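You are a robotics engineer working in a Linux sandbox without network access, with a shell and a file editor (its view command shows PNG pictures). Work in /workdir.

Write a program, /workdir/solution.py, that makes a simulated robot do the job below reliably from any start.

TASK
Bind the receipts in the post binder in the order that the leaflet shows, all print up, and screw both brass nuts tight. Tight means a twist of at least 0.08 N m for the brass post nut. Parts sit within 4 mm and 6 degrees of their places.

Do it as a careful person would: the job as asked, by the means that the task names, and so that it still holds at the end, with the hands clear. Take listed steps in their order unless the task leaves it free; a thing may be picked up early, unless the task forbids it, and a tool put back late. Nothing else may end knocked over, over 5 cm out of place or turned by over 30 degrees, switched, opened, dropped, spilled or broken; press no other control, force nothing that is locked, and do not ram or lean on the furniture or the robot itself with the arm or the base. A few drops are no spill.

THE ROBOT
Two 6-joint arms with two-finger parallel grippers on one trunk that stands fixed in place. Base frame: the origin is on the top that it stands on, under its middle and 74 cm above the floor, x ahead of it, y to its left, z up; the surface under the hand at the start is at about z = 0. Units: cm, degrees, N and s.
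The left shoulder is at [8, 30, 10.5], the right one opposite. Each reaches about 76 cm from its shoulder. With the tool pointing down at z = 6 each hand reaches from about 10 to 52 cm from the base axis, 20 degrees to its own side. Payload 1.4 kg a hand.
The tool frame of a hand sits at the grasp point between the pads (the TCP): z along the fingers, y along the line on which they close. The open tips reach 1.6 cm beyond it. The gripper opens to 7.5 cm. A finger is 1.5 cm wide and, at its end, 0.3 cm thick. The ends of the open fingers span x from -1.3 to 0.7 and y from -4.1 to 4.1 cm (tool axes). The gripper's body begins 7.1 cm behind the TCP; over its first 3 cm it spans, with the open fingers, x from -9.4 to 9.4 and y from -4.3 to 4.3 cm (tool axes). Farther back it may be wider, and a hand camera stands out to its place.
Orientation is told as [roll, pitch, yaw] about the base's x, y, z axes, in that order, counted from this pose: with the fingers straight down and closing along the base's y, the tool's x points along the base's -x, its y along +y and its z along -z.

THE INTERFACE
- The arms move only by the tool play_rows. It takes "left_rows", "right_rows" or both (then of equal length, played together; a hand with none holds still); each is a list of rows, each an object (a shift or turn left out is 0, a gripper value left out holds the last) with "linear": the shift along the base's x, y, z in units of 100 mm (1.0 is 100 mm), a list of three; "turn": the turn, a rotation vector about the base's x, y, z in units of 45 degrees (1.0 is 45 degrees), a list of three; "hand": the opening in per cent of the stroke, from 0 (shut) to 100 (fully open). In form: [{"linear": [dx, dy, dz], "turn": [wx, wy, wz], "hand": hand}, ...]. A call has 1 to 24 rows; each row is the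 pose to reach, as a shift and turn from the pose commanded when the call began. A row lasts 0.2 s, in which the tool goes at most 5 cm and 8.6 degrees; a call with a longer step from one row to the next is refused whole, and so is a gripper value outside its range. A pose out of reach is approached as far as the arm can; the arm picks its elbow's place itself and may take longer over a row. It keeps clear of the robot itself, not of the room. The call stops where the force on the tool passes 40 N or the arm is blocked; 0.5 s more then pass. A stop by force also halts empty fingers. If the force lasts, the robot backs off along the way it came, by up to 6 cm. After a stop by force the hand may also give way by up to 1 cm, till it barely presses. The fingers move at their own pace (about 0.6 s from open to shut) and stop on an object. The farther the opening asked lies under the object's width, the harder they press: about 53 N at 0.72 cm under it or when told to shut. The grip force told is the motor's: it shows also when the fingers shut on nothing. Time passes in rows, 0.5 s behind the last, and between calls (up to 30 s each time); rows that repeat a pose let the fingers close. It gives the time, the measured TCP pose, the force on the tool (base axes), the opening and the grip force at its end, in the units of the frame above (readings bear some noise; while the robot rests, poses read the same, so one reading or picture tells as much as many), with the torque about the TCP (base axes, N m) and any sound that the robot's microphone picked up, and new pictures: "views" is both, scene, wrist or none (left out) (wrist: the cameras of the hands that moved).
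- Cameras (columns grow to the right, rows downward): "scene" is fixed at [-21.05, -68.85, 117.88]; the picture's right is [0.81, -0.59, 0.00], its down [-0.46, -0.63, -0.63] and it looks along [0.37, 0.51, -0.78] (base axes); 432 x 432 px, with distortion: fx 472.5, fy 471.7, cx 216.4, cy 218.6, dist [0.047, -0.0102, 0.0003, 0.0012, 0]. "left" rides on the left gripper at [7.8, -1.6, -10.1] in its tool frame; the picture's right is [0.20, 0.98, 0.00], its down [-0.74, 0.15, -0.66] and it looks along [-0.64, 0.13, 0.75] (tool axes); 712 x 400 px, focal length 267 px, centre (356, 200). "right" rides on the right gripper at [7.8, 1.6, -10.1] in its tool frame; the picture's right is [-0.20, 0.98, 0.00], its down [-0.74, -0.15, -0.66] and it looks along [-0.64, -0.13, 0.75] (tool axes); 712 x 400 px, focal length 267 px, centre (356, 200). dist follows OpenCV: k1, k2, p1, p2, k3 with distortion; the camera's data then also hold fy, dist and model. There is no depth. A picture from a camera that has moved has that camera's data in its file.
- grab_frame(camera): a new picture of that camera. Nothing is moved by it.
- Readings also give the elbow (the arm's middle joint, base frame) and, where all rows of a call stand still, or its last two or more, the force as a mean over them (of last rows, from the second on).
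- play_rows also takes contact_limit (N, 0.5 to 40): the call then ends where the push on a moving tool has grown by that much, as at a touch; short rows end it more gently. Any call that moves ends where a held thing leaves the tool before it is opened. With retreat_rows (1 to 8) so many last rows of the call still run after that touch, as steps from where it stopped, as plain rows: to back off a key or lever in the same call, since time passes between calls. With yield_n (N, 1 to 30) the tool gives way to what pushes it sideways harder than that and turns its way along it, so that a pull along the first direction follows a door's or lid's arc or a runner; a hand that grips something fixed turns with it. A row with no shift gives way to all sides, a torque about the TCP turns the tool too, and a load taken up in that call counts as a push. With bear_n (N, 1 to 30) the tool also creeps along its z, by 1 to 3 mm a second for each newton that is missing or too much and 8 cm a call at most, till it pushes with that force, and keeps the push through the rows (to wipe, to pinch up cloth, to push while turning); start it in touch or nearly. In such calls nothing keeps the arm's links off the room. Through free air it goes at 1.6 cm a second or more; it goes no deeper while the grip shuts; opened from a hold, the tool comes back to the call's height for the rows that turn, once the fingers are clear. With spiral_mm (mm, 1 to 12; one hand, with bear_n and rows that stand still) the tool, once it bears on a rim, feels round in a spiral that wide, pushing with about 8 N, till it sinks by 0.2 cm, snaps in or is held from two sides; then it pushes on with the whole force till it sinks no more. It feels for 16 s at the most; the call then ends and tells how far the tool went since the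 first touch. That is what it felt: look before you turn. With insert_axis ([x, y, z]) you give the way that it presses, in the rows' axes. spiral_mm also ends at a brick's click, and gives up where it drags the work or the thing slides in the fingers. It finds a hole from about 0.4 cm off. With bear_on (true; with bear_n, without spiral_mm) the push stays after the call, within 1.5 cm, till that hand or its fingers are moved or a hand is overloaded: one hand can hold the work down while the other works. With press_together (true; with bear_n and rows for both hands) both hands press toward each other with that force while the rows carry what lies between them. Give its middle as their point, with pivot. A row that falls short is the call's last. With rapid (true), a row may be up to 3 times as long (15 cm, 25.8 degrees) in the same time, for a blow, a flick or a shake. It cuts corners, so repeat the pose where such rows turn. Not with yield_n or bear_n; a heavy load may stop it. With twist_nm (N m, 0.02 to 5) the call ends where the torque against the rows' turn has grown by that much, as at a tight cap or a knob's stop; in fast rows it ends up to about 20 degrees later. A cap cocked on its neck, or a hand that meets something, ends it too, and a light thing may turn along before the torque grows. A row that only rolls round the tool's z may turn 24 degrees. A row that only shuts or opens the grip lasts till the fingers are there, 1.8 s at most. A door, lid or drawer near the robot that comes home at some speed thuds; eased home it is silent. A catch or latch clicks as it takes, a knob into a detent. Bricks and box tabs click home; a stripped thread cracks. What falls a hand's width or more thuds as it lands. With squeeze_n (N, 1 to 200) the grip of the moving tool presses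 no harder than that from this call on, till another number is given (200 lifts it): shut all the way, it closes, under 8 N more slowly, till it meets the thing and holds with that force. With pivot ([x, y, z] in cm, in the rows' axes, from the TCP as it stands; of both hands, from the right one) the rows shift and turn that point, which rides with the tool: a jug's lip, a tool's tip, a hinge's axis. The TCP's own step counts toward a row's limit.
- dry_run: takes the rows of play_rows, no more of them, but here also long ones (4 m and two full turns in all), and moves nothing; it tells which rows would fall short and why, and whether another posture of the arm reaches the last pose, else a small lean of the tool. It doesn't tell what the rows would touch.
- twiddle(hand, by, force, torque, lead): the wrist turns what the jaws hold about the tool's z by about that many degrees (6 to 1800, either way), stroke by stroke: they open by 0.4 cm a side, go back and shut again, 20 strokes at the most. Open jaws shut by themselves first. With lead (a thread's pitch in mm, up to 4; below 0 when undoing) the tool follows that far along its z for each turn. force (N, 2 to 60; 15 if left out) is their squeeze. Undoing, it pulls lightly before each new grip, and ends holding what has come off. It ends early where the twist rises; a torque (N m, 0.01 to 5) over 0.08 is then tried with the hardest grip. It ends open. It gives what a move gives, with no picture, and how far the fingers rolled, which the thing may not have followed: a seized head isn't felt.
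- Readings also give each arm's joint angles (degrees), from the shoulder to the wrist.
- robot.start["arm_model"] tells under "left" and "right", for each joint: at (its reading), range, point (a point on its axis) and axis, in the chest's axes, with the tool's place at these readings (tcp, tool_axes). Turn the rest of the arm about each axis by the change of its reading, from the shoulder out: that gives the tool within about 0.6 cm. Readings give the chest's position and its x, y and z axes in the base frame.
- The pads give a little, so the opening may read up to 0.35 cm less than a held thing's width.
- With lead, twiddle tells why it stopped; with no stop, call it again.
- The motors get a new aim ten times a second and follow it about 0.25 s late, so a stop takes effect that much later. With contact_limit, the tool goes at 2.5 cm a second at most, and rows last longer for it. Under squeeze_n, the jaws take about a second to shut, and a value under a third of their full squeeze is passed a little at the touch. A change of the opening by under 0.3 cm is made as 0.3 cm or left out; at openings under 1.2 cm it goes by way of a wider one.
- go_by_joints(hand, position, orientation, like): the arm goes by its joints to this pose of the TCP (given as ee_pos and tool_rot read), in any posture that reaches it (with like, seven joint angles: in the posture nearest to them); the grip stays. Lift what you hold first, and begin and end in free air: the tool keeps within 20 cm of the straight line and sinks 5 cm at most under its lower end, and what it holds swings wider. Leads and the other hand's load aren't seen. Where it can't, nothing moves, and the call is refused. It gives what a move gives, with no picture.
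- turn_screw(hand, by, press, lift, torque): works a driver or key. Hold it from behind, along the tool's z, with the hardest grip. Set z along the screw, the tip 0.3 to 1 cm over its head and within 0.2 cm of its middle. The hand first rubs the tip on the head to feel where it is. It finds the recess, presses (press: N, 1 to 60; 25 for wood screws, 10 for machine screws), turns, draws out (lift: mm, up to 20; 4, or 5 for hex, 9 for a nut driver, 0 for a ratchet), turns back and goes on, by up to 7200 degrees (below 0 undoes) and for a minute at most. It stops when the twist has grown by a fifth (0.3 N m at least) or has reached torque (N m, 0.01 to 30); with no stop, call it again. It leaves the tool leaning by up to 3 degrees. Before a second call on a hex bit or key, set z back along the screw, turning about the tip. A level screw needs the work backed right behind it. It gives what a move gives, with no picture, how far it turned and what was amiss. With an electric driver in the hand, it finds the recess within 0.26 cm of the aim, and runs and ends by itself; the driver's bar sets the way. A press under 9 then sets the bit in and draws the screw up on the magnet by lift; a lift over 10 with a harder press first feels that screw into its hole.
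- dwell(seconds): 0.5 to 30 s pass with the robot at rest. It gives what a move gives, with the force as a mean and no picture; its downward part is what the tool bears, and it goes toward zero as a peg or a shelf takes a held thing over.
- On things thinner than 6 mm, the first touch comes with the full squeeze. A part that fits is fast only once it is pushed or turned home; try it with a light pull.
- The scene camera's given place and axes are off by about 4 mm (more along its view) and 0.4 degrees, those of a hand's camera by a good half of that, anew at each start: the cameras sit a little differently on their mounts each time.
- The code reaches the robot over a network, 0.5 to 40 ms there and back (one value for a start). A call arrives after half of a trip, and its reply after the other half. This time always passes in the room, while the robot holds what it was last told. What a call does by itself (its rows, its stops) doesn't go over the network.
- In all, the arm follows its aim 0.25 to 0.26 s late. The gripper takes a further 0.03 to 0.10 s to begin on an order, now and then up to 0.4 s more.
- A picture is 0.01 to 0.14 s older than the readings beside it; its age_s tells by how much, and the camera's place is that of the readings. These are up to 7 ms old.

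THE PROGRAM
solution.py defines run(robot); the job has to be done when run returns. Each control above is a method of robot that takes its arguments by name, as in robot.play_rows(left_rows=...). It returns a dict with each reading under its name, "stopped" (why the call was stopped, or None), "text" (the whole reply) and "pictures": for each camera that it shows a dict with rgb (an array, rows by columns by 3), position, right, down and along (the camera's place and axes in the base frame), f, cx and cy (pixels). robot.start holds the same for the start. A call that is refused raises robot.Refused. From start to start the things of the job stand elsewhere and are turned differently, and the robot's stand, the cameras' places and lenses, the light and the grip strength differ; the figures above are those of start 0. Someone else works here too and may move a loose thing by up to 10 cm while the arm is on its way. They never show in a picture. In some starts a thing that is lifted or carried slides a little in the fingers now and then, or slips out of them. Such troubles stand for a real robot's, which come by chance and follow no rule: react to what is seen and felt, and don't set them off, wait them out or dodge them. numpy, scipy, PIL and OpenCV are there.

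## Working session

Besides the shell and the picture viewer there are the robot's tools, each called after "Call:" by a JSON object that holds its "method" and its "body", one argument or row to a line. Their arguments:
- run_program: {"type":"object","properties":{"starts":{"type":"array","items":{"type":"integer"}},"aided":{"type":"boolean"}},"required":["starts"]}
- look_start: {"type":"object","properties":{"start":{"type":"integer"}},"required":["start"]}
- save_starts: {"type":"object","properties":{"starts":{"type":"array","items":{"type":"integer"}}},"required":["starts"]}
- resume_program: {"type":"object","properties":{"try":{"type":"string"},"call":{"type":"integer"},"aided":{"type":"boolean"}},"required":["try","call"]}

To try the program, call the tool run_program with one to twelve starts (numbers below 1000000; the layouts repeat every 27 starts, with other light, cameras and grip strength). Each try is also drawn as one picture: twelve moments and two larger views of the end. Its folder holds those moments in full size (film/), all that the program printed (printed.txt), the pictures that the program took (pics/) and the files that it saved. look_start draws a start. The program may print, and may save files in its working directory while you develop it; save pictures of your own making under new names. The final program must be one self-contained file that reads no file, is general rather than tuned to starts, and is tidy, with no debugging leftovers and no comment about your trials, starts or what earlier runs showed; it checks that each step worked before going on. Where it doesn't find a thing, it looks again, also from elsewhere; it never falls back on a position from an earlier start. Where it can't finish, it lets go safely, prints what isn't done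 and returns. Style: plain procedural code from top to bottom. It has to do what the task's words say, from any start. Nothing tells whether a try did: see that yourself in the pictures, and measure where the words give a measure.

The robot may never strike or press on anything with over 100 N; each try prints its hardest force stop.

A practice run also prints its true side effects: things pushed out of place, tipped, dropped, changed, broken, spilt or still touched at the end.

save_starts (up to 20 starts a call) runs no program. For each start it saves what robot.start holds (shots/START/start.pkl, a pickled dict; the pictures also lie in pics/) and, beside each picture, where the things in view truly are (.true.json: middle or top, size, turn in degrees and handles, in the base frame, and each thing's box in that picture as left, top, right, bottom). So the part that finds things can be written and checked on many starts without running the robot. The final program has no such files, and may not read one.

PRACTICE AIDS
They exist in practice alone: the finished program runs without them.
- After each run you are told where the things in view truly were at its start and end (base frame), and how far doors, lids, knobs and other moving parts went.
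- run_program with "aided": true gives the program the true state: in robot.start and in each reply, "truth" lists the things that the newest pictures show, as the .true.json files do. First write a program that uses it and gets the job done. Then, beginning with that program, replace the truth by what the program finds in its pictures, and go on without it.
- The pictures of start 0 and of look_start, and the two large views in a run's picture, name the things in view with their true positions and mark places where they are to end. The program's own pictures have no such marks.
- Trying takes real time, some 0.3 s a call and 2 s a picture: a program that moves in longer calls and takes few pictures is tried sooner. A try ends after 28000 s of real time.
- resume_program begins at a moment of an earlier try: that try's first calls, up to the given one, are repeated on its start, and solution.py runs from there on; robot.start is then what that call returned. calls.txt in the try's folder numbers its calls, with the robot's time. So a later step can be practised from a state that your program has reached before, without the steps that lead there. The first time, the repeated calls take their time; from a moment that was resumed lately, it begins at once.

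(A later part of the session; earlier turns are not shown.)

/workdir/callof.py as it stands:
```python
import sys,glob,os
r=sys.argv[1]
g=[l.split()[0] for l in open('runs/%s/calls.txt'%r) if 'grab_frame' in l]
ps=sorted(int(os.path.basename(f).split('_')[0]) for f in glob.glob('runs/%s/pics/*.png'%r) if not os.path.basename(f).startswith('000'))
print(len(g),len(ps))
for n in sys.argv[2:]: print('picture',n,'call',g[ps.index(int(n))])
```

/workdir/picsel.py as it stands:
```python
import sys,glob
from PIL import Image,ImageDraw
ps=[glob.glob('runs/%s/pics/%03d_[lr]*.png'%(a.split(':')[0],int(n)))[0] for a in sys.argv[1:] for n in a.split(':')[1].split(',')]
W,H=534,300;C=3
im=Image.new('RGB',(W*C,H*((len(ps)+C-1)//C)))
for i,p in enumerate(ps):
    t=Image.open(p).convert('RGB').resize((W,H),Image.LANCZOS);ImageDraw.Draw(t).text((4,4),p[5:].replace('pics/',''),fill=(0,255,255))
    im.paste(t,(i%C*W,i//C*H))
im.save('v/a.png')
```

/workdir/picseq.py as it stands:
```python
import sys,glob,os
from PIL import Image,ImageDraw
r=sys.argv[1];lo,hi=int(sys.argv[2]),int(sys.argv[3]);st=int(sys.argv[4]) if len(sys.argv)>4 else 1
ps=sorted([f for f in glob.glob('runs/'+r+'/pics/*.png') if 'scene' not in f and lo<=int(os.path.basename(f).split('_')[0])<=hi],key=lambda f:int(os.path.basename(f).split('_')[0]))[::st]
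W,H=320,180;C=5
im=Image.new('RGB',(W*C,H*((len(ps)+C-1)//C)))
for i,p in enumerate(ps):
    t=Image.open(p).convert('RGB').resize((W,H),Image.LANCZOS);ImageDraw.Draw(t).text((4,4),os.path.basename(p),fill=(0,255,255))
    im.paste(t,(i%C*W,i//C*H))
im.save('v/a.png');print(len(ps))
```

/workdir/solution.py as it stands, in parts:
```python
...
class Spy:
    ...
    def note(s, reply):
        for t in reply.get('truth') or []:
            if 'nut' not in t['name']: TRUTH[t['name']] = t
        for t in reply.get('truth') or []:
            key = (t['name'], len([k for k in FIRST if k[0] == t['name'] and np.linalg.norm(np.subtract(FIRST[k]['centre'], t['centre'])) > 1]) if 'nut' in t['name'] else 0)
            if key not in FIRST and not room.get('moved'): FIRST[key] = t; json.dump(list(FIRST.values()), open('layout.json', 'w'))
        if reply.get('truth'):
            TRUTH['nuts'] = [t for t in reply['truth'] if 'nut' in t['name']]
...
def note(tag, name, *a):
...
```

```bash
cd /workdir && grep -E "==|TROUBLE|!!|lowered|gripped|pressed" runs/053_start675/notes.txt | cut -c1-170 | head -40; grep -c stroke runs/053_start675/notes.txt; ./mkfinal && python3 lint.py; wc -l solution.py; diff solution_051.py solution.py
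```

```text
[28 877s] == plan strip left straight lean 8 along -0 [0.  1.7 6.5] [0. 0. 0.] from [42.52  1.49  1.8 ] [ 0.    0.   78.45]
[40 900s] gripped [ 0.1  -0.11  0.23] F [-6.2, 5.8, 1.9] T [-0.1, -0.02, -0.09] w 1.49 g 52.7
[51 918s] lowered [0.02 0.12 1.07] F [5.1, -5.4, 8.6] T [0.22, 0.05, 0.16] w 1.49 g 53.2
[60 928s] == plan first nut right straight lean -10 along 0 [-4.    1.7   8.45] [   0.   -0. -100.] from [ 46.9  -23.67   1.3 ] [0. 0. 0.]
[76 969s] gripped [-0.2  -0.03 -0.2 ] F [0.8, -1.8, 5.2] T [0.0, 0.06, 0.12] w 1.94 g 53.0
[104 1031s] lowered [0.01 0.02 0.1 ] F [-0.8, -2.2, 3.5] T [-0.02, 0.14, 0.03] w 1.94 g 52.7
[206 1361s] == plan second nut right straight lean 0 along -0 [4.   1.7  8.45] [  -0.    0. -120.] from [ 39.17 -26.35   1.3 ] [0. 0. 0.]
[220 1394s] gripped [-0.08 -0.07 -0.15] F [0.5, -1.5, 3.3] T [0.07, 0.07, 0.09] w 2.04 g 53.1
[237 1430s] TROUBLE second nut it is not over the stud
[245 1446s] == plan second nut right straight lean 8 along -0 [4.   1.7  8.45] [ -0.   0. 140.] from [ 36.54 -25.99   1.3 ] [ 0.  0. -0.]
[253 1462s] gripped [-0.26  0.01 -0.16] F [-0.3, -1.0, 4.5] T [0.08, 0.08, 0.11] w 1.92 g 53.1
[271 1498s] lowered [0.   0.09 0.11] F [-4.8, -7.1, 0.3] T [0.21, 0.15, 0.02] w 1.94 g 52.5
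28
1949 lines
unused top ['run']
twice []
longest 146 lines 1949
[]
['def footprint(name):', 'points = gripper() if arm["holds"] is None else np.vstack([gripper(), carry(arm["grasped"], footprint(arm["holds"]))])', 'points = carry_each(spots, footprint(name))', 'view, points = look_at(hand, spot[:3, 3]), carry(spot, footprint(name))', 'return to_shoulder < 14.2 and gap_to(carry(things[name], footprint(name)), things["board"], "board") < 6', 'print(*arguments, "-", trouble)', 'print("while clearing up -", further)', 'print("Not done: " + "; ".join(undone) if undone else "The receipts are bound and both nuts are tight.")']
1949 solution.py
464c464
<     return poses + hole_pairs(view, shape, top, middle, reach) if shape["colour"] in BLEACHING else poses
---
>     return poses + hole_pairs(view, shape, top, middle, reach) if shape["colour"] in (*BLEACHING, "paper") else poses
1548c1548,1551
<     return max(found["agree"] for found in fits) > 0.4
---
>     found = max(fits, key=lambda one: one["agree"])
>     at = pixels(view, carry(found["pose"], [(x, y, 0) for x in np.linspace(-2.6, 2.6, 9) for y in (-0.35, 0, 0.35)]))[None]
>     redness = sample(view["hue"], at)[sample(view["clear"], at) > 0.99][:, 0]
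>     return found["agree"] > 0.4 and len(redness) > 2 and np.median(redness) < 0.7 * HUES["maroon"][0][0]
1582a1586
>     asides = [0, 0, 2, -2]  # after two looks in vain, the studs are viewed against another background
1589c1593
<         pose = over(hand, binder @ tool, 0)
---
>         pose = over(hand, binder @ shift(y=asides[0]) @ tool, abs(asides[0]) / 4)
1593c1597,1599
<         if seen is not None:
---
>         if seen is None:
>             asides.pop(0)
>         else:
```

```bash
cd /workdir && cp solution.py solution_054.py && grep -c "note(" solution.py; grep -n "truth\|open(\|pickle" solution.py | head
```

```text
0
```

Call:
{"method": "run_program", "body": {
  "starts": [811,812,813,815,818,819,820,822,823,824,828,830]
}}

```text
start 811: the program ran to its end; ended at 1637 s after 785 calls; force stops 0; side effects: none; picture: runs/054_start811/film.png
truly, at the start (base frame, cm): green tab card middle [24.7, 29.6, 1.4], turned -8.0 degrees; green banded receipt bundle middle [41.0, -37.0, 0.5], turned 155.0 degrees; orange tab card middle [47.2, 21.8, 1.4], turned 0.0 degrees; orange banded receipt bundle middle [26.2, -25.8, 0.5], turned 9.0 degrees; blue tab card middle [22.2, 12.6, 1.4], turned -8.0 degrees; blue banded receipt bundle middle [22.1, -37.8, 0.5], turned -173.0 degrees; red tab card middle [47.2, 13.2, 1.4], turned 0.0 degrees; red banded receipt bundle middle [16.6, -10.9, 0.5], turned 36.0 degrees; yellow tab card middle [23.4, 21.1, 1.4], turned -8.0 degrees; yellow banded receipt bundle middle [47.8, -21.2, 0.5], turned 96.0 degrees; binder front cover middle [46.5, 30.4, 1.6], turned 0.0 degrees; steel clamp strip middle [42.1, -4.8, 1.6], turned -91.0 degrees; brass post nut middle [56.2, -33.6, 0.7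], turned 38.0 degrees; brass post nut middle [50.9, -8.8, 0.7], turned -77.0 degrees; card rest middle [46.5, 21.8, 0.7], turned -90.0 degrees; small red stamp middle [30.5, 46.5, 2.9], turned -83.0 degrees
truly, at the end (base frame, cm): green tab card middle [31.3, -2.2, 0.8], turned -84.0 degrees; green banded receipt bundle middle [31.3, -1.6, 1.3], turned -85.0 degrees; orange tab card middle [31.4, -2.2, 1.9], turned -84.0 degrees; orange banded receipt bundle middle [31.3, -1.7, 2.4], turned -84.0 degrees; blue tab card middle [31.4, -2.2, 3.0], turned -84.0 degrees; blue banded receipt bundle middle [31.4, -1.7, 3.5], turned -84.0 degrees; red banded receipt bundle middle [31.4, -1.5, 4.6], turned -84.0 degrees; yellow tab card middle [31.5, -2.3, 5.1], turned -84.0 degrees; yellow banded receipt bundle middle [31.4, -1.6, 5.7], turned -84.0 degrees; binder front cover middle [31.3, -1.6, 6.4], turned -84.0 degrees; steel clamp strip middle [33.1, -1.5, 6.9], turned -84.0 degrees; brass post nut middle [33.5, -5.4, 8.0], turned 68.0 degrees; brass post nut middle [32.6, 2.6, 8.0], turned -128.0 degrees; small black stamp middle [23.0, 46.5, 2.9], turned -83.0 degrees; small orange stamp middle [23.0, 53.5, 2.9], turned -90.0 degrees; small blue stamp middle [30.5, 53.5, 2.9], turned -90.0 degrees
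blue bundle - a move was stopped
second nut - it is not where it was
The receipts are bound and both nuts are tight.

start 812: the program ran to its end; ended at 1550 s after 712 calls; force stops 0; side effects: none; picture: runs/054_start812/film.png
truly, at the start (base frame, cm): green tab card middle [20.1, 23.1, 1.4], turned 29.0 degrees; green banded receipt bundle middle [42.7, -39.0, 0.5], turned 3.0 degrees; orange tab card middle [46.0, 10.5, 1.4], turned -1.0 degrees; orange banded receipt bundle middle [18.0, -45.5, 0.5], turned 64.0 degrees; blue tab card middle [28.5, 8.1, 1.4], turned 29.0 degrees; blue banded receipt bundle middle [45.1, -54.8, 0.5], turned -67.0 degrees; red tab card middle [45.9, 1.9, 1.4], turned -1.0 degrees; red banded receipt bundle middle [24.6, -28.2, 0.5], turned 175.0 degrees; yellow tab card middle [24.3, 15.6, 1.4], turned 29.0 degrees; yellow banded receipt bundle middle [43.1, -26.6, 0.5], turned -171.0 degrees; binder front cover middle [45.4, 19.2, 1.6], turned -1.0 degrees; steel clamp strip middle [46.2, -12.7, 1.6], turned -106.0 degrees; brass post nut middle [21.9, -15.5, 0.7], turned -21.0 degrees; brass post nut middle [33.5, -53.9, 0.7], turned 148.0 degrees; small red stamp middle [30.5, 36.5, 2.9], turned -83.0 degrees; small stamp wheel middle [45.0, 40.5, 1.5], turned -70.0 degrees
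truly, at the end (base frame, cm): green banded receipt bundle middle [32.2, -12.1, 1.3], turned -91.0 degrees; orange banded receipt bundle middle [32.3, -12.1, 2.4], turned -91.0 degrees; blue banded receipt bundle middle [32.3, -12.1, 3.5], turned -91.0 degrees; red tab card middle [32.3, -12.7, 4.0], turned -91.0 degrees; red banded receipt bundle middle [32.3, -12.1, 4.6], turned -90.0 degrees; yellow tab card middle [32.4, -12.8, 5.1], turned -90.0 degrees; yellow banded receipt bundle middle [32.3, -12.1, 5.7], turned -90.0 degrees; binder front cover middle [32.3, -12.0, 6.4], turned -90.0 degrees; steel clamp strip middle [34.0, -12.0, 6.9], turned -91.0 degrees; brass post nut middle [34.0, -16.0, 8.0], turned -80.0 degrees; brass post nut middle [34.0, -8.0, 8.0], turned -23.0 degrees; black top knob middle [22.0, 60.0, 1.5], turned 90.0 degrees; card rest middle [23.7, 15.2, 0.7], turned -61.0 degrees; black gear middle [25.5, -73.0, 1.0], turned -90.0 degrees; blue gear middle [33.5, -73.0, 0.9], turned -90.0 degrees; short wooden sleeve middle [49.0, 59.0, 2.3], turned 90.0 degrees
The receipts are bound and both nuts are tight.

start 813: the program ran to its end; ended at 1549 s after 875 calls; force stops 0; side effects: none; picture: runs/054_start813/film.png
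truly, at the start (base frame, cm): green tab card middle [21.7, 40.7, 1.4], turned -1.0 degrees; green banded receipt bundle middle [45.0, -14.8, 0.5], turned -4.0 degrees; orange tab card middle [46.5, 35.9, 1.4], turned -2.0 degrees; orange banded receipt bundle middle [17.3, -9.5, 0.5], turned -25.0 degrees; blue tab card middle [21.5, 23.5, 1.4], turned -1.0 degrees; blue banded receipt bundle middle [39.7, -29.4, 0.5], turned -108.0 degrees; red tab card middle [46.1, 27.3, 1.4], turned -2.0 degrees; red banded receipt bundle middle [54.6, -33.2, 0.5], turned -116.0 degrees; yellow tab card middle [21.6, 32.1, 1.4], turned -1.0 degrees; yellow banded receipt bundle middle [46.5, -7.2, 0.5], turned 0.0 degrees; binder front cover middle [46.1, 44.5, 1.6], turned -2.0 degrees; steel clamp strip middle [43.1, 4.1, 1.6], turned -110.0 degrees; brass post nut middle [22.2, -31.1, 0.7], turned -83.0 degrees; card rest middle [45.8, 35.9, 0.7], turned -92.0 degrees; card rest middle [20.9, 32.1, 0.7], turned -91.0 degrees; binder back board middle [32.5, 7.4, 4.1], turned -90.0 degrees
truly, at the end (base frame, cm): green tab card middle [32.1, 7.1, 0.8], turned -91.0 degrees; green banded receipt bundle middle [32.2, 8.0, 1.3], turned -91.0 degrees; orange tab card middle [32.1, 7.2, 1.9], turned -91.0 degrees; orange banded receipt bundle middle [32.1, 7.9, 2.4], turned -91.0 degrees; blue tab card middle [32.2, 7.2, 3.0], turned -91.0 degrees; blue banded receipt bundle middle [32.2, 7.9, 3.5], turned -91.0 degrees; red tab card middle [32.2, 7.1, 4.0], turned -91.0 degrees; red banded receipt bundle middle [32.1, 7.8, 4.6], turned -91.0 degrees; yellow tab card middle [32.1, 7.3, 5.1], turned -92.0 degrees; yellow banded receipt bundle middle [32.2, 8.0, 5.7],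 turned -92.0 degrees; binder front cover middle [32.1, 8.0, 6.4], turned -91.0 degrees; steel clamp strip middle [33.8, 7.9, 6.9], turned 89.0 degrees; brass post nut middle [33.8, 3.8, 8.0], turned 159.0 degrees; brass post nut middle [34.0, 11.8, 8.0], turned 66.0 degrees; small black stamp middle [23.0, 56.5, 2.9], turned -83.0 degrees; black gear middle [25.5, -53.0, 1.0], turned -90.0 degrees
The receipts are bound and both nuts are tight.

start 815: the program ran to its end; ended at 1551 s after 795 calls; force stops 0; side effects: none; picture: runs/054_start815/film.png
truly, at the start (base frame, cm): green tab card middle [14.9, 61.0, 1.4], turned 23.0 degrees; green banded receipt bundle middle [48.3, -2.1, 0.5], turned -109.0 degrees; orange tab card middle [47.2, 51.8, 1.4], turned 0.0 degrees; orange banded receipt bundle middle [16.9, 11.4, 0.5], turned 12.0 degrees; blue tab card middle [21.6, 45.1, 1.4], turned 23.0 degrees; blue banded receipt bundle middle [33.4, -4.5, 0.5], turned -70.0 degrees; red tab card middle [47.2, 43.2, 1.4], turned 0.0 degrees; red banded receipt bundle middle [19.1, -10.2, 0.5], turned 140.0 degrees; yellow tab card middle [18.3, 53.1, 1.4], turned 23.0 degrees; yellow banded receipt bundle middle [42.5, 12.3, 0.5], turned 9.0 degrees; binder front cover middle [46.5, 60.4, 1.6], turned 0.0 degrees; steel clamp strip middle [40.6, 31.4, 1.6], turned -89.0 degrees; brass post nut middle [61.0, 2.0, 0.7], turned 165.0 degrees; brass post nut middle [51.4, -14.3, 0.7], turned -101.0 degrees; bar rest middle [40.6, 31.4, 0.7], turned -89.0 degrees; binder back board middle [32.5, 27.4, 4.1], turned -90.0 degrees
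truly, at the end (base frame, cm): orange tab card middle [26.0, 36.8, 1.9], turned 20.0 degrees; blue tab card middle [26.0, 36.8, 3.0], turned 20.0 degrees; blue banded receipt bundle middle [25.4, 36.5, 3.5], turned 20.0 degrees; red banded receipt bundle middle [25.4, 36.5, 4.6], turned 20.0 degrees; yellow tab card middle [26.2, 36.7, 5.1], turned 20.0 degrees; yellow banded receipt bundle middle [25.5, 36.5, 5.7], turned 20.0 degrees; binder front cover middle [25.5, 36.5, 6.4], turned 21.0 degrees; steel clamp strip middle [24.8, 38.1, 6.9], turned -159.0 degrees; brass post nut middle [33.7, 4.7, 0.7], turned 164.0 degrees; brass post nut middle [21.1, 36.7, 8.0], turned 11.0 degrees; card rest middle [17.6, 52.8, 0.7], turned -67.0 degrees; black gear middle [25.5, -33.0, 1.0], turned -90.0 degrees; blue gear middle [33.5, -33.0, 0.9], turned -90.0 degrees; binder back board middle [26.0, 36.7, 4.1], turned 20.0 degrees; bearing bar middle [29.5, -52.0, 0.5], turned -90.0 degrees; gear drive unit middle [18.0, -52.0, 6.4], turned -90.0 degrees
second nut - another grip is needed
second nut - it is not over the stud
second nut - it is not over the stud
second nut - the binder is not to be seen
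second nut - the binder is not to be seen
second nut - the binder is not to be seen
second nut - the binder is not to be seen
second nut - the binder is not to be seen
second nut - the binder is not to be seen
second nut - the binder is not to be seen
second nut - the binder is not to be seen
Not done: second nut is not on the posts

start 818: the program ran to its end; ended at 1464 s after 713 calls; force stops 0; side effects: none; picture: runs/054_start818/film.png
truly, at the start (base frame, cm): green tab card middle [28.7, 24.6, 1.4], turned 1.0 degrees; green banded receipt bundle middle [42.4, -37.5, 0.5], turned 12.0 degrees; orange tab card middle [47.2, 11.8, 1.4], turned 0.0 degrees; orange banded receipt bundle middle [40.9, -27.5, 0.5], turned 177.0 degrees; blue tab card middle [29.1, 7.4, 1.4], turned 1.0 degrees; blue banded receipt bundle middle [32.8, -51.4, 0.5], turned 162.0 degrees; red tab card middle [47.2, 3.2, 1.4], turned 0.0 degrees; red banded receipt bundle middle [23.4, -33.5, 0.5], turned -179.0 degrees; yellow tab card middle [28.9, 16.0, 1.4], turned 1.0 degrees; yellow banded receipt bundle middle [16.0, -13.9, 0.5], turned 6.0 degrees; binder front cover middle [46.5, 20.4, 1.6], turned 0.0 degrees; steel clamp strip middle [43.4, -15.1, 1.6], turned -114.0 degrees; brass post nut middle [52.8, -45.4, 0.7], turned -56.0 degrees; small red stamp middle [30.5, 36.5, 2.9], turned -83.0 degrees; small stamp wheel middle [45.0, 40.5, 1.5], turned -70.0 degrees; bar rest middle [43.4, -15.1, 0.7], turned -114.0 degrees
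truly, at the end (base frame, cm): green banded receipt bundle middle [32.0, -11.5, 1.3], turned -90.0 degrees; orange tab card middle [32.1, -12.1, 1.9], turned -90.0 degrees; orange banded receipt bundle middle [32.1, -11.5, 2.4], turned -90.0 degrees; blue banded receipt bundle middle [32.1, -11.5, 3.5], turned -90.0 degrees; red banded receipt bundle middle [32.1, -11.5, 4.6], turned -90.0 degrees; yellow tab card middle [32.1, -12.2, 5.1], turned -90.0 degrees; yellow banded receipt bundle middle [32.1, -11.4, 5.7], turned -90.0 degrees; binder front cover middle [32.1, -11.5, 6.4], turned -90.0 degrees; steel clamp strip middle [33.8, -11.5, 6.9], turned -90.0 degrees; brass post nut middle [33.8, -15.5, 8.0], turned -126.0 degrees; brass post nut middle [33.8, -7.5, 8.0], turned 18.0 degrees; small orange stamp middle [23.0, 43.5, 2.9], turned -90.0 degrees; small black stamp middle [23.0, 36.5, 2.9], turned -83.0 degrees; small blue stamp middle [30.5, 43.5, 2.9], turned -90.0 degrees; small green stamp middle [23.0, 50.5, 2.9], turned -97.0 degrees; small red stamp middle [30.5, 36.5, 2.9], turned -83.0 degrees
The receipts are bound and both nuts are tight.

start 819: the program ran to its end; ended at 1607 s after 873 calls; force stops 0; side effects: none; picture: runs/054_start819/film.png
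truly, at the start (base frame, cm): green tab card middle [22.5, 39.4, 1.4], turned -4.0 degrees; green banded receipt bundle middle [40.3, -12.0, 0.5], turned -158.0 degrees; orange tab card middle [47.2, 31.8, 1.4], turned 0.0 degrees; orange banded receipt bundle middle [17.0, -16.5, 0.5], turned 11.0 degrees; blue tab card middle [21.5, 22.3, 1.4], turned -4.0 degrees; blue banded receipt bundle middle [54.9, -33.2, 0.5], turned -33.0 degrees; red tab card middle [47.2, 23.2, 1.4], turned 0.0 degrees; red banded receipt bundle middle [19.5, -0.6, 0.5], turned 88.0 degrees; yellow tab card middle [22.0, 30.9, 1.4], turned -4.0 degrees; yellow banded receipt bundle middle [21.5, -34.7, 0.5], turned -66.0 degrees; binder front cover middle [46.5, 40.4, 1.6], turned 0.0 degrees; steel clamp strip middle [47.3, 3.6, 1.6], turned -91.0 degrees; brass post nut middle [40.3, 4.0, 0.7], turned -48.0 degrees; brass post nut middle [45.8, -22.2, 0.7], turned 69.0 degrees; card rest middle [46.5, 31.8, 0.7], turned -90.0 degrees; card rest middle [21.3, 30.9, 0.7], turned -94.0 degrees
truly, at the end (base frame, cm): green tab card middle [33.5, 8.2, 0.8], turned -119.0 degrees; green banded receipt bundle middle [33.8, 8.7, 1.3], turned -119.0 degrees; orange tab card middle [33.5, 8.0, 1.9], turned -119.0 degrees; orange banded receipt bundle middle [33.9, 8.8, 2.4], turned -119.0 degrees; blue tab card middle [33.5, 8.2, 3.0], turned -119.0 degrees; blue banded receipt bundle middle [33.8, 8.8, 3.5], turned -119.0 degrees; red tab card middle [33.5, 8.1, 4.0], turned -120.0 degrees; red banded receipt bundle middle [33.9, 8.8, 4.6], turned -120.0 degrees; yellow tab card middle [33.5, 8.1, 5.1], turned -120.0 degrees; yellow banded receipt bundle middle [33.9, 8.8, 5.7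], turned -119.0 degrees; binder front cover middle [33.9, 8.8, 6.4], turned -119.0 degrees; steel clamp strip middle [35.3, 7.9, 6.9], turned -119.0 degrees; brass post nut middle [37.3, 11.4, 8.0], turned -172.0 degrees; brass post nut middle [33.4, 4.4, 8.0], turned 116.0 degrees; small black stamp middle [23.0, 56.5, 2.9], turned -83.0 degrees; black gear middle [25.5, -53.0, 1.0], turned -90.0 degrees
The receipts are bound and both nuts are tight.

start 820: the program ran to its end; ended at 1628 s after 858 calls; force stops 0; side effects: none; picture: runs/054_start820/film.png
truly, at the start (base frame, cm): green tab card middle [22.6, 42.3, 1.4], turned 11.0 degrees; green banded receipt bundle middle [41.0, -20.0, 0.5], turned -38.0 degrees; orange tab card middle [46.5, 32.5, 1.4], turned 3.0 degrees; orange banded receipt bundle middle [20.5, 10.2, 0.5], turned -48.0 degrees; blue tab card middle [25.8, 25.4, 1.4], turned 11.0 degrees; blue banded receipt bundle middle [45.0, -35.6, 0.5], turned -132.0 degrees; red tab card middle [47.0, 23.9, 1.4], turned 3.0 degrees; red banded receipt bundle middle [14.9, -16.9, 0.5], turned 156.0 degrees; yellow tab card middle [24.2, 33.8, 1.4], turned 11.0 degrees; yellow banded receipt bundle middle [45.8, -6.4, 0.5], turned 6.0 degrees; binder front cover middle [45.3, 41.0, 1.6], turned 3.0 degrees; steel clamp strip middle [45.8, 8.9, 1.6], turned -72.0 degrees; brass post nut middle [27.0, -9.5, 0.7], turned 58.0 degrees; card rest middle [45.8, 32.4, 0.7], turned -87.0 degrees; card rest middle [23.6, 33.7, 0.7], turned -79.0 degrees; bar rest middle [45.8, 8.9, 0.7], turned -72.0 degrees
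truly, at the end (base frame, cm): green tab card middle [32.5, 7.5, 0.8], turned -95.0 degrees; green banded receipt bundle middle [32.5, 8.2, 1.3], turned -95.0 degrees; orange tab card middle [32.5, 7.5, 1.9], turned -95.0 degrees; orange banded receipt bundle middle [32.5, 8.2, 2.4], turned -95.0 degrees; blue tab card middle [32.5, 7.4, 3.0], turned -95.0 degrees; blue banded receipt bundle middle [32.6, 8.0, 3.5], turned -95.0 degrees; red tab card middle [32.5, 7.5, 4.0], turned -95.0 degrees; red banded receipt bundle middle [32.6, 8.2, 4.6], turned -95.0 degrees; yellow tab card middle [32.6, 7.4, 5.1], turned -95.0 degrees; yellow banded receipt bundle middle [32.6, 8.2, 5.7], turned -95.0 degrees; binder front cover middle [32.6, 8.2, 6.4], turned -95.0 degrees; steel clamp strip middle [34.2, 8.0, 6.9], turned -95.0 degrees; brass post nut middle [34.6, 12.0, 8.0], turned -177.0 degrees; brass post nut middle [33.9, 4.0, 8.0], turned -132.0 degrees; small black stamp middle [23.0, 56.5, 2.9], turned -83.0 degrees; black gear middle [25.5, -53.0, 1.0], turned -90.0 degrees
The receipts are bound and both nuts are tight.

start 822: the program ran to its end; ended at 1734 s after 886 calls; force stops 0; side effects: none; picture: runs/054_start822/film.png
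truly, at the start (base frame, cm): green tab card middle [22.2, 33.1, 1.4], turned 6.0 degrees; green banded receipt bundle middle [43.5, -30.9, 0.5], turned 118.0 degrees; orange tab card middle [47.2, 21.8, 1.4], turned 0.0 degrees; orange banded receipt bundle middle [25.6, -24.0, 0.5], turned -99.0 degrees; blue tab card middle [23.9, 16.0, 1.4], turned 6.0 degrees; blue banded receipt bundle middle [28.0, -40.5, 0.5], turned -91.0 degrees; red tab card middle [47.2, 13.2, 1.4], turned 0.0 degrees; red banded receipt bundle middle [18.1, -6.7, 0.5], turned -54.0 degrees; yellow tab card middle [23.1, 24.5, 1.4], turned 6.0 degrees; yellow banded receipt bundle middle [45.2, -13.7, 0.5], turned -25.0 degrees; binder front cover middle [46.5, 30.4, 1.6], turned 0.0 degrees; steel clamp strip middle [44.2, -1.0, 1.6], turned -65.0 degrees; brass post nut middle [43.2, -45.3, 0.7], turned 165.0 degrees; brass post nut middle [34.7, -35.0, 0.7], turned 76.0 degrees; card rest middle [46.5, 21.8, 0.7], turned -90.0 degrees; card rest middle [22.4, 24.5, 0.7], turned -84.0 degrees
truly, at the end (base frame, cm): green tab card middle [32.2, -2.5, 0.8], turned -90.0 degrees; green banded receipt bundle middle [32.3, -1.9, 1.3], turned -90.0 degrees; orange tab card middle [32.2, -2.5, 1.9], turned -90.0 degrees; orange banded receipt bundle middle [32.2, -1.8, 2.4], turned -90.0 degrees; blue tab card middle [32.3, -2.5, 3.0], turned -90.0 degrees; blue banded receipt bundle middle [32.3, -1.9, 3.5], turned -91.0 degrees; red tab card middle [32.3, -2.5, 4.0], turned -90.0 degrees; red banded receipt bundle middle [32.2, -1.9, 4.6], turned -90.0 degrees; yellow tab card middle [32.3, -2.6, 5.1], turned -90.0 degrees; yellow banded receipt bundle middle [32.2, -1.9, 5.7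], turned -90.0 degrees; binder front cover middle [32.3, -1.8, 6.4], turned -91.0 degrees; steel clamp strip middle [34.0, -1.9, 6.9], turned -91.0 degrees; brass post nut middle [34.0, -5.9, 8.0], turned -25.0 degrees; brass post nut middle [34.0, 2.1, 8.0], turned 144.0 degrees; small black stamp middle [23.0, 46.5, 2.9], turned -83.0 degrees; small orange stamp middle [23.0, 53.5, 2.9], turned -90.0 degrees
strip - another grip is needed
The receipts are bound and both nuts are tight.

start 823: the program ran to its end; ended at 1549 s after 742 calls; force stops 0; side effects: none; picture: runs/054_start823/film.png
truly, at the start (base frame, cm): green tab card middle [20.6, 40.5, 1.4], turned 19.0 degrees; green banded receipt bundle middle [55.4, -19.6, 0.5], turned 2.0 degrees; orange tab card middle [47.2, 31.8, 1.4], turned 0.0 degrees; orange banded receipt bundle middle [22.5, -12.2, 0.5], turned 28.0 degrees; blue tab card middle [26.2, 24.2, 1.4], turned 19.0 degrees; blue banded receipt bundle middle [32.8, -28.8, 0.5], turned -29.0 degrees; red tab card middle [47.2, 23.2, 1.4], turned 0.0 degrees; red banded receipt bundle middle [17.1, 10.1, 0.5], turned 10.0 degrees; yellow tab card middle [23.4, 32.3, 1.4], turned 19.0 degrees; yellow banded receipt bundle middle [42.3, -7.3, 0.5], turned 1.0 degrees; binder front cover middle [46.5, 40.4, 1.6], turned 0.0 degrees; steel clamp strip middle [46.3, 3.2, 1.6], turned -102.0 degrees; brass post nut middle [39.2, 10.8, 0.7], turned -137.0 degrees; brass post nut middle [55.7, -28.8, 0.7], turned -140.0 degrees; card rest middle [46.5, 31.8, 0.7], turned -90.0 degrees; card rest middle [22.7, 32.1, 0.7], turned -71.0 degrees
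truly, at the end (base frame, cm): green tab card middle [32.4, 7.3, 0.8], turned -94.0 degrees; green banded receipt bundle middle [32.5, 8.1, 1.3], turned -94.0 degrees; orange tab card middle [32.5, 7.3, 1.9], turned -93.0 degrees; orange banded receipt bundle middle [32.5, 8.1, 2.4], turned -94.0 degrees; blue tab card middle [32.6, 7.2, 3.0], turned -93.0 degrees; blue banded receipt bundle middle [32.5, 7.9, 3.5], turned -93.0 degrees; red tab card middle [32.6, 7.3, 4.0], turned -94.0 degrees; red banded receipt bundle middle [32.6, 8.0, 4.6], turned -93.0 degrees; yellow tab card middle [32.5, 7.3, 5.1], turned -93.0 degrees; yellow banded receipt bundle middle [32.6, 8.0, 5.7], turned -93.0 degrees; binder front cover middle [32.6, 8.0, 6.4], turned -94.0 degrees; steel clamp strip middle [34.3, 7.8, 6.9], turned 86.0 degrees; brass post nut middle [34.5, 11.8, 8.0], turned 112.0 degrees; brass post nut middle [34.0, 3.9, 8.0], turned -93.0 degrees; small black stamp middle [23.0, 56.5, 2.9], turned -83.0 degrees; black gear middle [25.5, -53.0, 1.0], turned -90.0 degrees
The receipts are bound and both nuts are tight.

start 824: the program ran to its end; ended at 1542 s after 690 calls; force stops 0; side effects: none; picture: runs/054_start824/film.png
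truly, at the start (base frame, cm): green tab card middle [17.2, 11.4, 1.4], turned 22.0 degrees; green banded receipt bundle middle [44.0, -44.8, 0.5], turned 73.0 degrees; orange tab card middle [47.2, 1.8, 1.4], turned 0.0 degrees; orange banded receipt bundle middle [29.6, -46.7, 0.5], turned 11.0 degrees; blue tab card middle [23.6, -4.6, 1.4], turned 22.0 degrees; blue banded receipt bundle middle [17.4, -56.3, 0.5], turned -2.0 degrees; red tab card middle [47.2, -6.8, 1.4], turned 0.0 degrees; red banded receipt bundle middle [20.2, -18.6, 0.5], turned 25.0 degrees; yellow tab card middle [20.4, 3.4, 1.4], turned 22.0 degrees; yellow banded receipt bundle middle [59.1, -55.7, 0.5], turned 14.0 degrees; binder front cover middle [46.5, 10.4, 1.6], turned 0.0 degrees; steel clamp strip middle [41.9, -18.1, 1.6], turned -101.0 degrees; brass post nut middle [41.1, -31.1, 0.7], turned 87.0 degrees; brass post nut middle [47.6, -55.7, 0.7], turned -49.0 degrees; small stamp wheel middle [45.0, 30.5, 1.5], turned -70.0 degrees; small red stamp middle [30.5, 26.5, 2.9], turned -83.0 degrees
truly, at the end (base frame, cm): green banded receipt bundle middle [32.2, -21.8, 1.3], turned -90.0 degrees; orange banded receipt bundle middle [32.2, -21.8, 2.4], turned -90.0 degrees; blue banded receipt bundle middle [32.2, -21.7, 3.5], turned -90.0 degrees; red banded receipt bundle middle [32.2, -21.7, 4.6], turned -90.0 degrees; yellow banded receipt bundle middle [32.3, -21.7, 5.7], turned -90.0 degrees; binder front cover middle [32.3, -21.8, 6.4], turned -90.0 degrees; steel clamp strip middle [33.9, -21.8, 6.9], turned -90.0 degrees; brass post nut middle [34.0, -17.8, 8.0], turned 16.0 degrees; brass post nut middle [33.9, -25.8, 8.0], turned 121.0 degrees; small blue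 stamp middle [30.5, 33.5, 2.9], turned -90.0 degrees; small orange stamp middle [23.0, 33.5, 2.9], turned -90.0 degrees; small red stamp middle [30.5, 26.5, 2.9], turned -83.0 degrees; small black stamp middle [23.0, 26.5, 2.9], turned -83.0 degrees; small yellow stamp middle [30.5, 40.5, 2.9], turned -97.0 degrees; small stamp wheel middle [45.0, 30.5, 1.5], turned -70.0 degrees; card rest middle [19.8, 3.1, 0.7], turned -68.0 degrees
orange card - another grip is needed
The receipts are bound and both nuts are tight.

start 828: the program ran to its end; ended at 1549 s after 708 calls; force stops 0; side effects: none; picture: runs/054_start828/film.png
truly, at the start (base frame, cm): green tab card middle [21.0, 41.1, 1.4], turned 4.0 degrees; green banded receipt bundle middle [44.2, -14.6, 0.5], turned 0.0 degrees; orange tab card middle [47.2, 31.8, 1.4], turned 0.0 degrees; orange banded receipt bundle middle [22.0, -18.7, 0.5], turned 4.0 degrees; blue tab card middle [22.2, 24.0, 1.4], turned 4.0 degrees; blue banded receipt bundle middle [49.9, -29.1, 0.5], turned -93.0 degrees; red tab card middle [47.2, 23.2, 1.4], turned 0.0 degrees; red banded receipt bundle middle [26.0, -7.1, 0.5], turned 1.0 degrees; yellow tab card middle [21.6, 32.5, 1.4], turned 4.0 degrees; yellow banded receipt bundle middle [42.3, -6.9, 0.5], turned 3.0 degrees; binder front cover middle [46.5, 40.4, 1.6], turned 0.0 degrees; steel clamp strip middle [50.4, 11.8, 1.6], turned -101.0 degrees; brass post nut middle [19.0, 6.4, 0.7], turned 145.0 degrees; brass post nut middle [28.8, -35.3, 0.7], turned -15.0 degrees; card rest middle [46.5, 31.8, 0.7], turned -90.0 degrees; card rest middle [20.9, 32.5, 0.7], turned -86.0 degrees
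truly, at the end (base frame, cm): green tab card middle [32.2, 7.2, 0.8], turned -91.0 degrees; green banded receipt bundle middle [32.3, 7.9, 1.3], turned -91.0 degrees; orange tab card middle [32.3, 7.2, 1.9], turned -91.0 degrees; orange banded receipt bundle middle [32.3, 7.9, 2.4], turned -91.0 degrees; blue tab card middle [32.2, 7.2, 3.0], turned -91.0 degrees; blue banded receipt bundle middle [32.3, 7.8, 3.5], turned -91.0 degrees; red tab card middle [32.3, 7.2, 4.0], turned -91.0 degrees; red banded receipt bundle middle [32.3, 7.9, 4.6], turned -91.0 degrees; yellow tab card middle [32.3, 7.2, 5.1], turned -91.0 degrees; yellow banded receipt bundle middle [32.3, 7.9, 5.7], turned -91.0 degrees; binder front cover middle [32.3, 7.9, 6.4], turned -91.0 degrees; steel clamp strip middle [34.0, 7.8, 6.9], turned 89.0 degrees; brass post nut middle [34.0, 11.8, 8.0], turned -88.0 degrees; brass post nut middle [33.9, 3.8, 8.0], turned -65.0 degrees; small black stamp middle [23.0, 56.5, 2.9], turned -83.0 degrees; black gear middle [25.5, -53.0, 1.0], turned -90.0 degrees
The receipts are bound and both nuts are tight.

start 830: the program ran to its end; ended at 1647 s after 798 calls; force stops 0; side effects: none; picture: runs/054_start830/film.png
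truly, at the start (base frame, cm): green tab card middle [29.5, 31.9, 1.4], turned -8.0 degrees; green banded receipt bundle middle [48.8, -33.6, 0.5], turned 56.0 degrees; orange tab card middle [45.9, 20.3, 1.4], turned -1.0 degrees; orange banded receipt bundle middle [29.3, -17.6, 0.5], turned 0.0 degrees; blue tab card middle [27.1, 14.9, 1.4], turned -8.0 degrees; blue banded receipt bundle middle [18.3, -42.3, 0.5], turned 155.0 degrees; red tab card middle [45.7, 11.7, 1.4], turned -1.0 degrees; red banded receipt bundle middle [18.2, -2.5, 0.5], turned 118.0 degrees; yellow tab card middle [28.3, 23.4, 1.4], turned -8.0 degrees; yellow banded receipt bundle middle [45.8, -15.8, 0.5], turned 3.0 degrees; binder front cover middle [45.4, 28.9, 1.6], turned -1.0 degrees; steel clamp strip middle [44.3, -5.7, 1.6], turned -66.0 degrees; brass post nut middle [40.2, -25.7, 0.7], turned 91.0 degrees; brass post nut middle [37.8, -43.5, 0.7], turned 47.0 degrees; card rest middle [45.2, 20.3, 0.7], turned -91.0 degrees; card rest middle [27.6, 23.5, 0.7], turned -98.0 degrees
truly, at the end (base frame, cm): green tab card middle [32.2, -2.3, 0.8], turned -91.0 degrees; green banded receipt bundle middle [32.3, -1.8, 1.3], turned -91.0 degrees; orange tab card middle [32.2, -2.3, 1.9], turned -91.0 degrees; orange banded receipt bundle middle [32.3, -1.8, 2.4], turned -91.0 degrees; blue tab card middle [32.3, -2.4, 3.0], turned -90.0 degrees; blue banded receipt bundle middle [32.3, -1.8, 3.5], turned -91.0 degrees; red tab card middle [32.3, -2.3, 4.0], turned -91.0 degrees; red banded receipt bundle middle [32.3, -1.8, 4.6], turned -91.0 degrees; yellow tab card middle [32.4, -2.4, 5.1], turned -91.0 degrees; yellow banded receipt bundle middle [32.3, -1.8, 5.7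], turned -91.0 degrees; binder front cover middle [32.3, -1.7, 6.4], turned -91.0 degrees; steel clamp strip middle [34.0, -1.8, 6.9], turned -91.0 degrees; brass post nut middle [34.1, 2.3, 8.0], turned 21.0 degrees; brass post nut middle [33.9, -5.7, 8.0], turned -2.0 degrees; small black stamp middle [23.0, 46.5, 2.9], turned -83.0 degrees; small orange stamp middle [23.0, 53.5, 2.9], turned -90.0 degrees
The receipts are bound and both nuts are tight.
```

```bash
cd /workdir; ls runs/054_start815/pics | grep png | awk -F_ '{printf "%d%s\n", $1, substr($2,1,1)}' | sort -n | tail -110 | tr '\n' ' '; echo; python3 picseq.py 054_start815 540 900 2
```

```text
280l 284l 287l 293l 296l 301l 305l 319l 323l 327l 330l 338l 344l 349l 353l 357l 362l 365l 371l 379l 388l 396l 400l 403l 406l 413l 416l 421l 425l 428l 432l 436l 438l 443l 447l 450l 455l 459l 462l 467l 473l 477l 482l 492l 497r 500r 504r 512l 516l 522l 524l 547l 550l 553l 562l 570l 579l 587l 597l 606l 614l 623l 631l 637l 644l 651r 654r 661l 664l 670l 678l 681l 687l 689l 716l 719l 725l 727l 754l 756l 758l 760l 768l 770l 772l 775l 781l 783l 785l 787l 793l 795l 797l 799l 805l 807l 809l 811l 819l 821l 823l 825l 832l 834l 836l 838l 845l 848l 850l 852l 
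30
```

View /workdir/v/a.png

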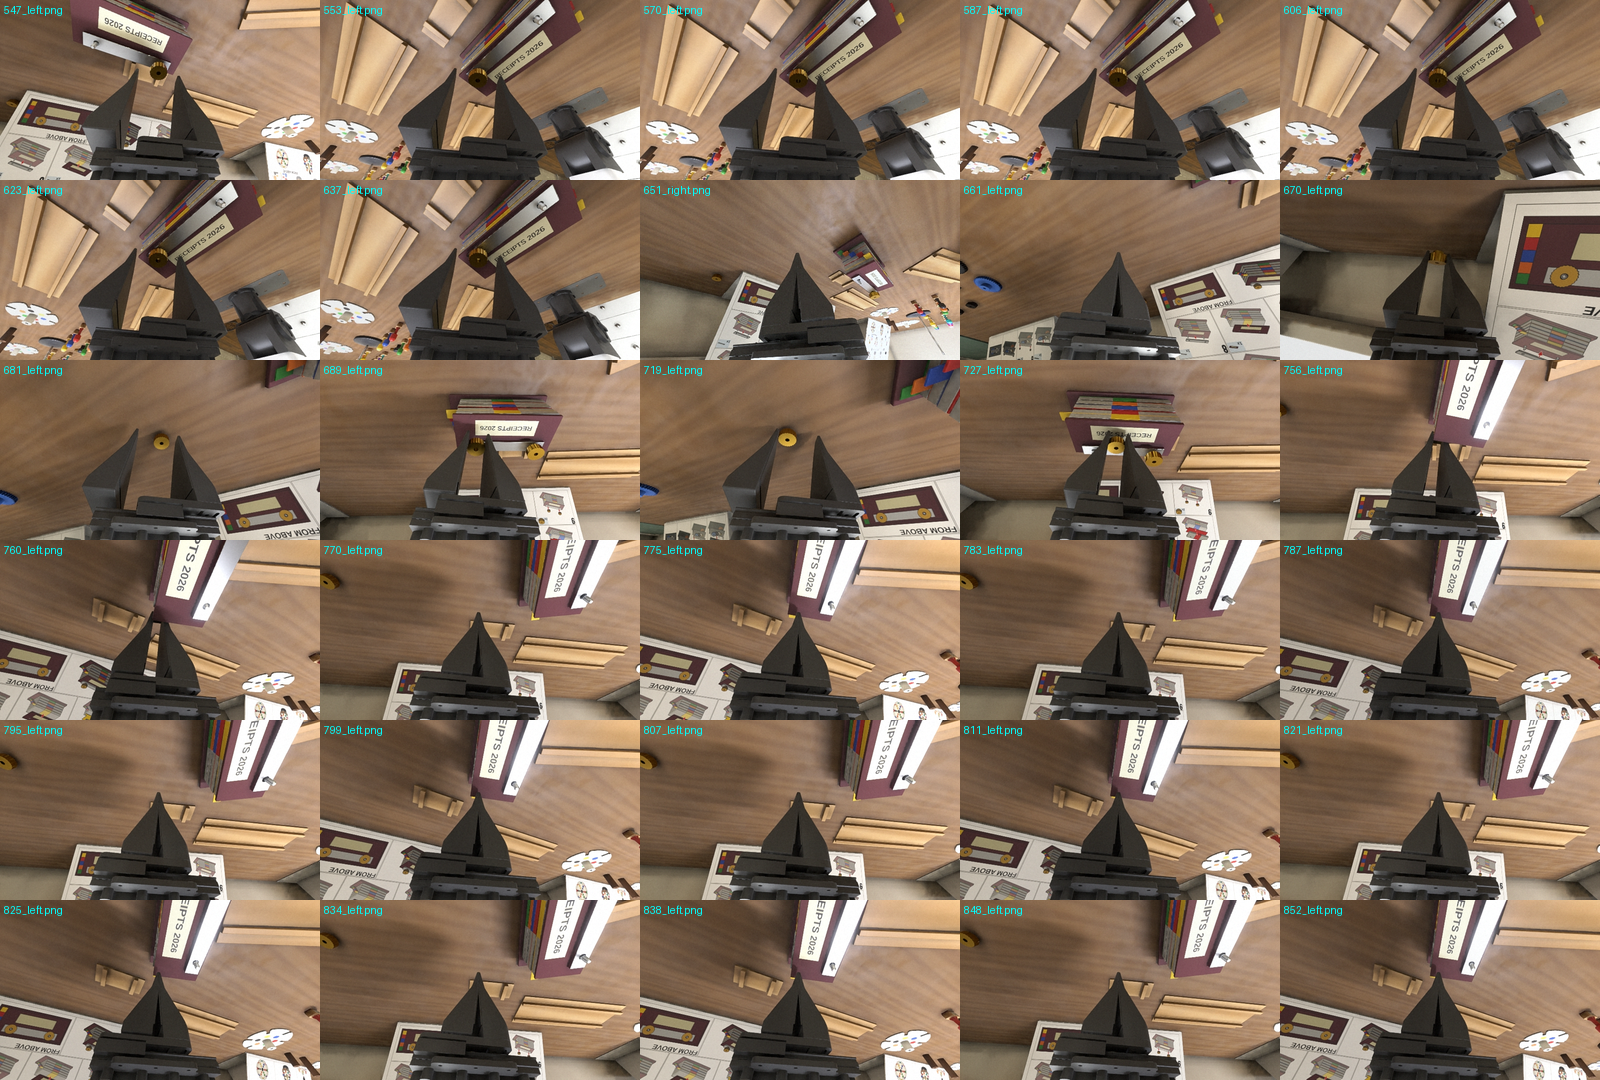

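```bash
cd /workdir && python3 picsel.py 054_start815:678,681,687,689,716,719,725,727,754; python3 callof.py 054_start815 689 716 727 754; ls runs/054_start815/film; for n in 678 689 716 727; do cat runs/054_start815/pics/${n}_left.json; echo; done
```

```text
162 162
picture 689 call 632
picture 716 call 658
picture 727 call 669
picture 754 call 695
00_0s.png
01_50s.png
02_105s.png
03_156s.png
04_244s.png
05_346s.png
06_536s.png
07_735s.png
08_916s.png
09_1074s.png
10_1328s.png
11_1551s.png
{"position": [24.16, 24.37, 19.12], "right": [-0.0016, 0.9999, -0.0092], "down": [0.712, 0.0076, 0.7021], "along": [0.7021, -0.0054, -0.712], "f": 266.7, "cx": 356.0, "cy": 200.0, "age_s": 0.041}
{"position": [23.18, 24.49, 19.89], "right": [0.0494, 0.9988, -0.007], "down": [0.7264, -0.0311, 0.6866], "along": [0.6856, -0.039, -0.727], "f": 266.7, "cx": 356.0, "cy": 200.0, "age_s": 0.042}
{"position": [23.58, 24.94, 17.28], "right": [0.0484, 0.9988, -0.0058], "down": [0.6201, -0.0255, 0.7841], "along": [0.7831, -0.0415, -0.6205], "f": 266.7, "cx": 356.0, "cy": 200.0, "age_s": 0.028}
{"position": [22.63, 24.99, 17.53], "right": [0.0497, 0.9986, -0.0203], "down": [0.6257, -0.0153, 0.78], "along": [0.7785, -0.0515, -0.6255], "f": 266.7, "cx": 356.0, "cy": 200.0, "age_s": 0.042}
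```

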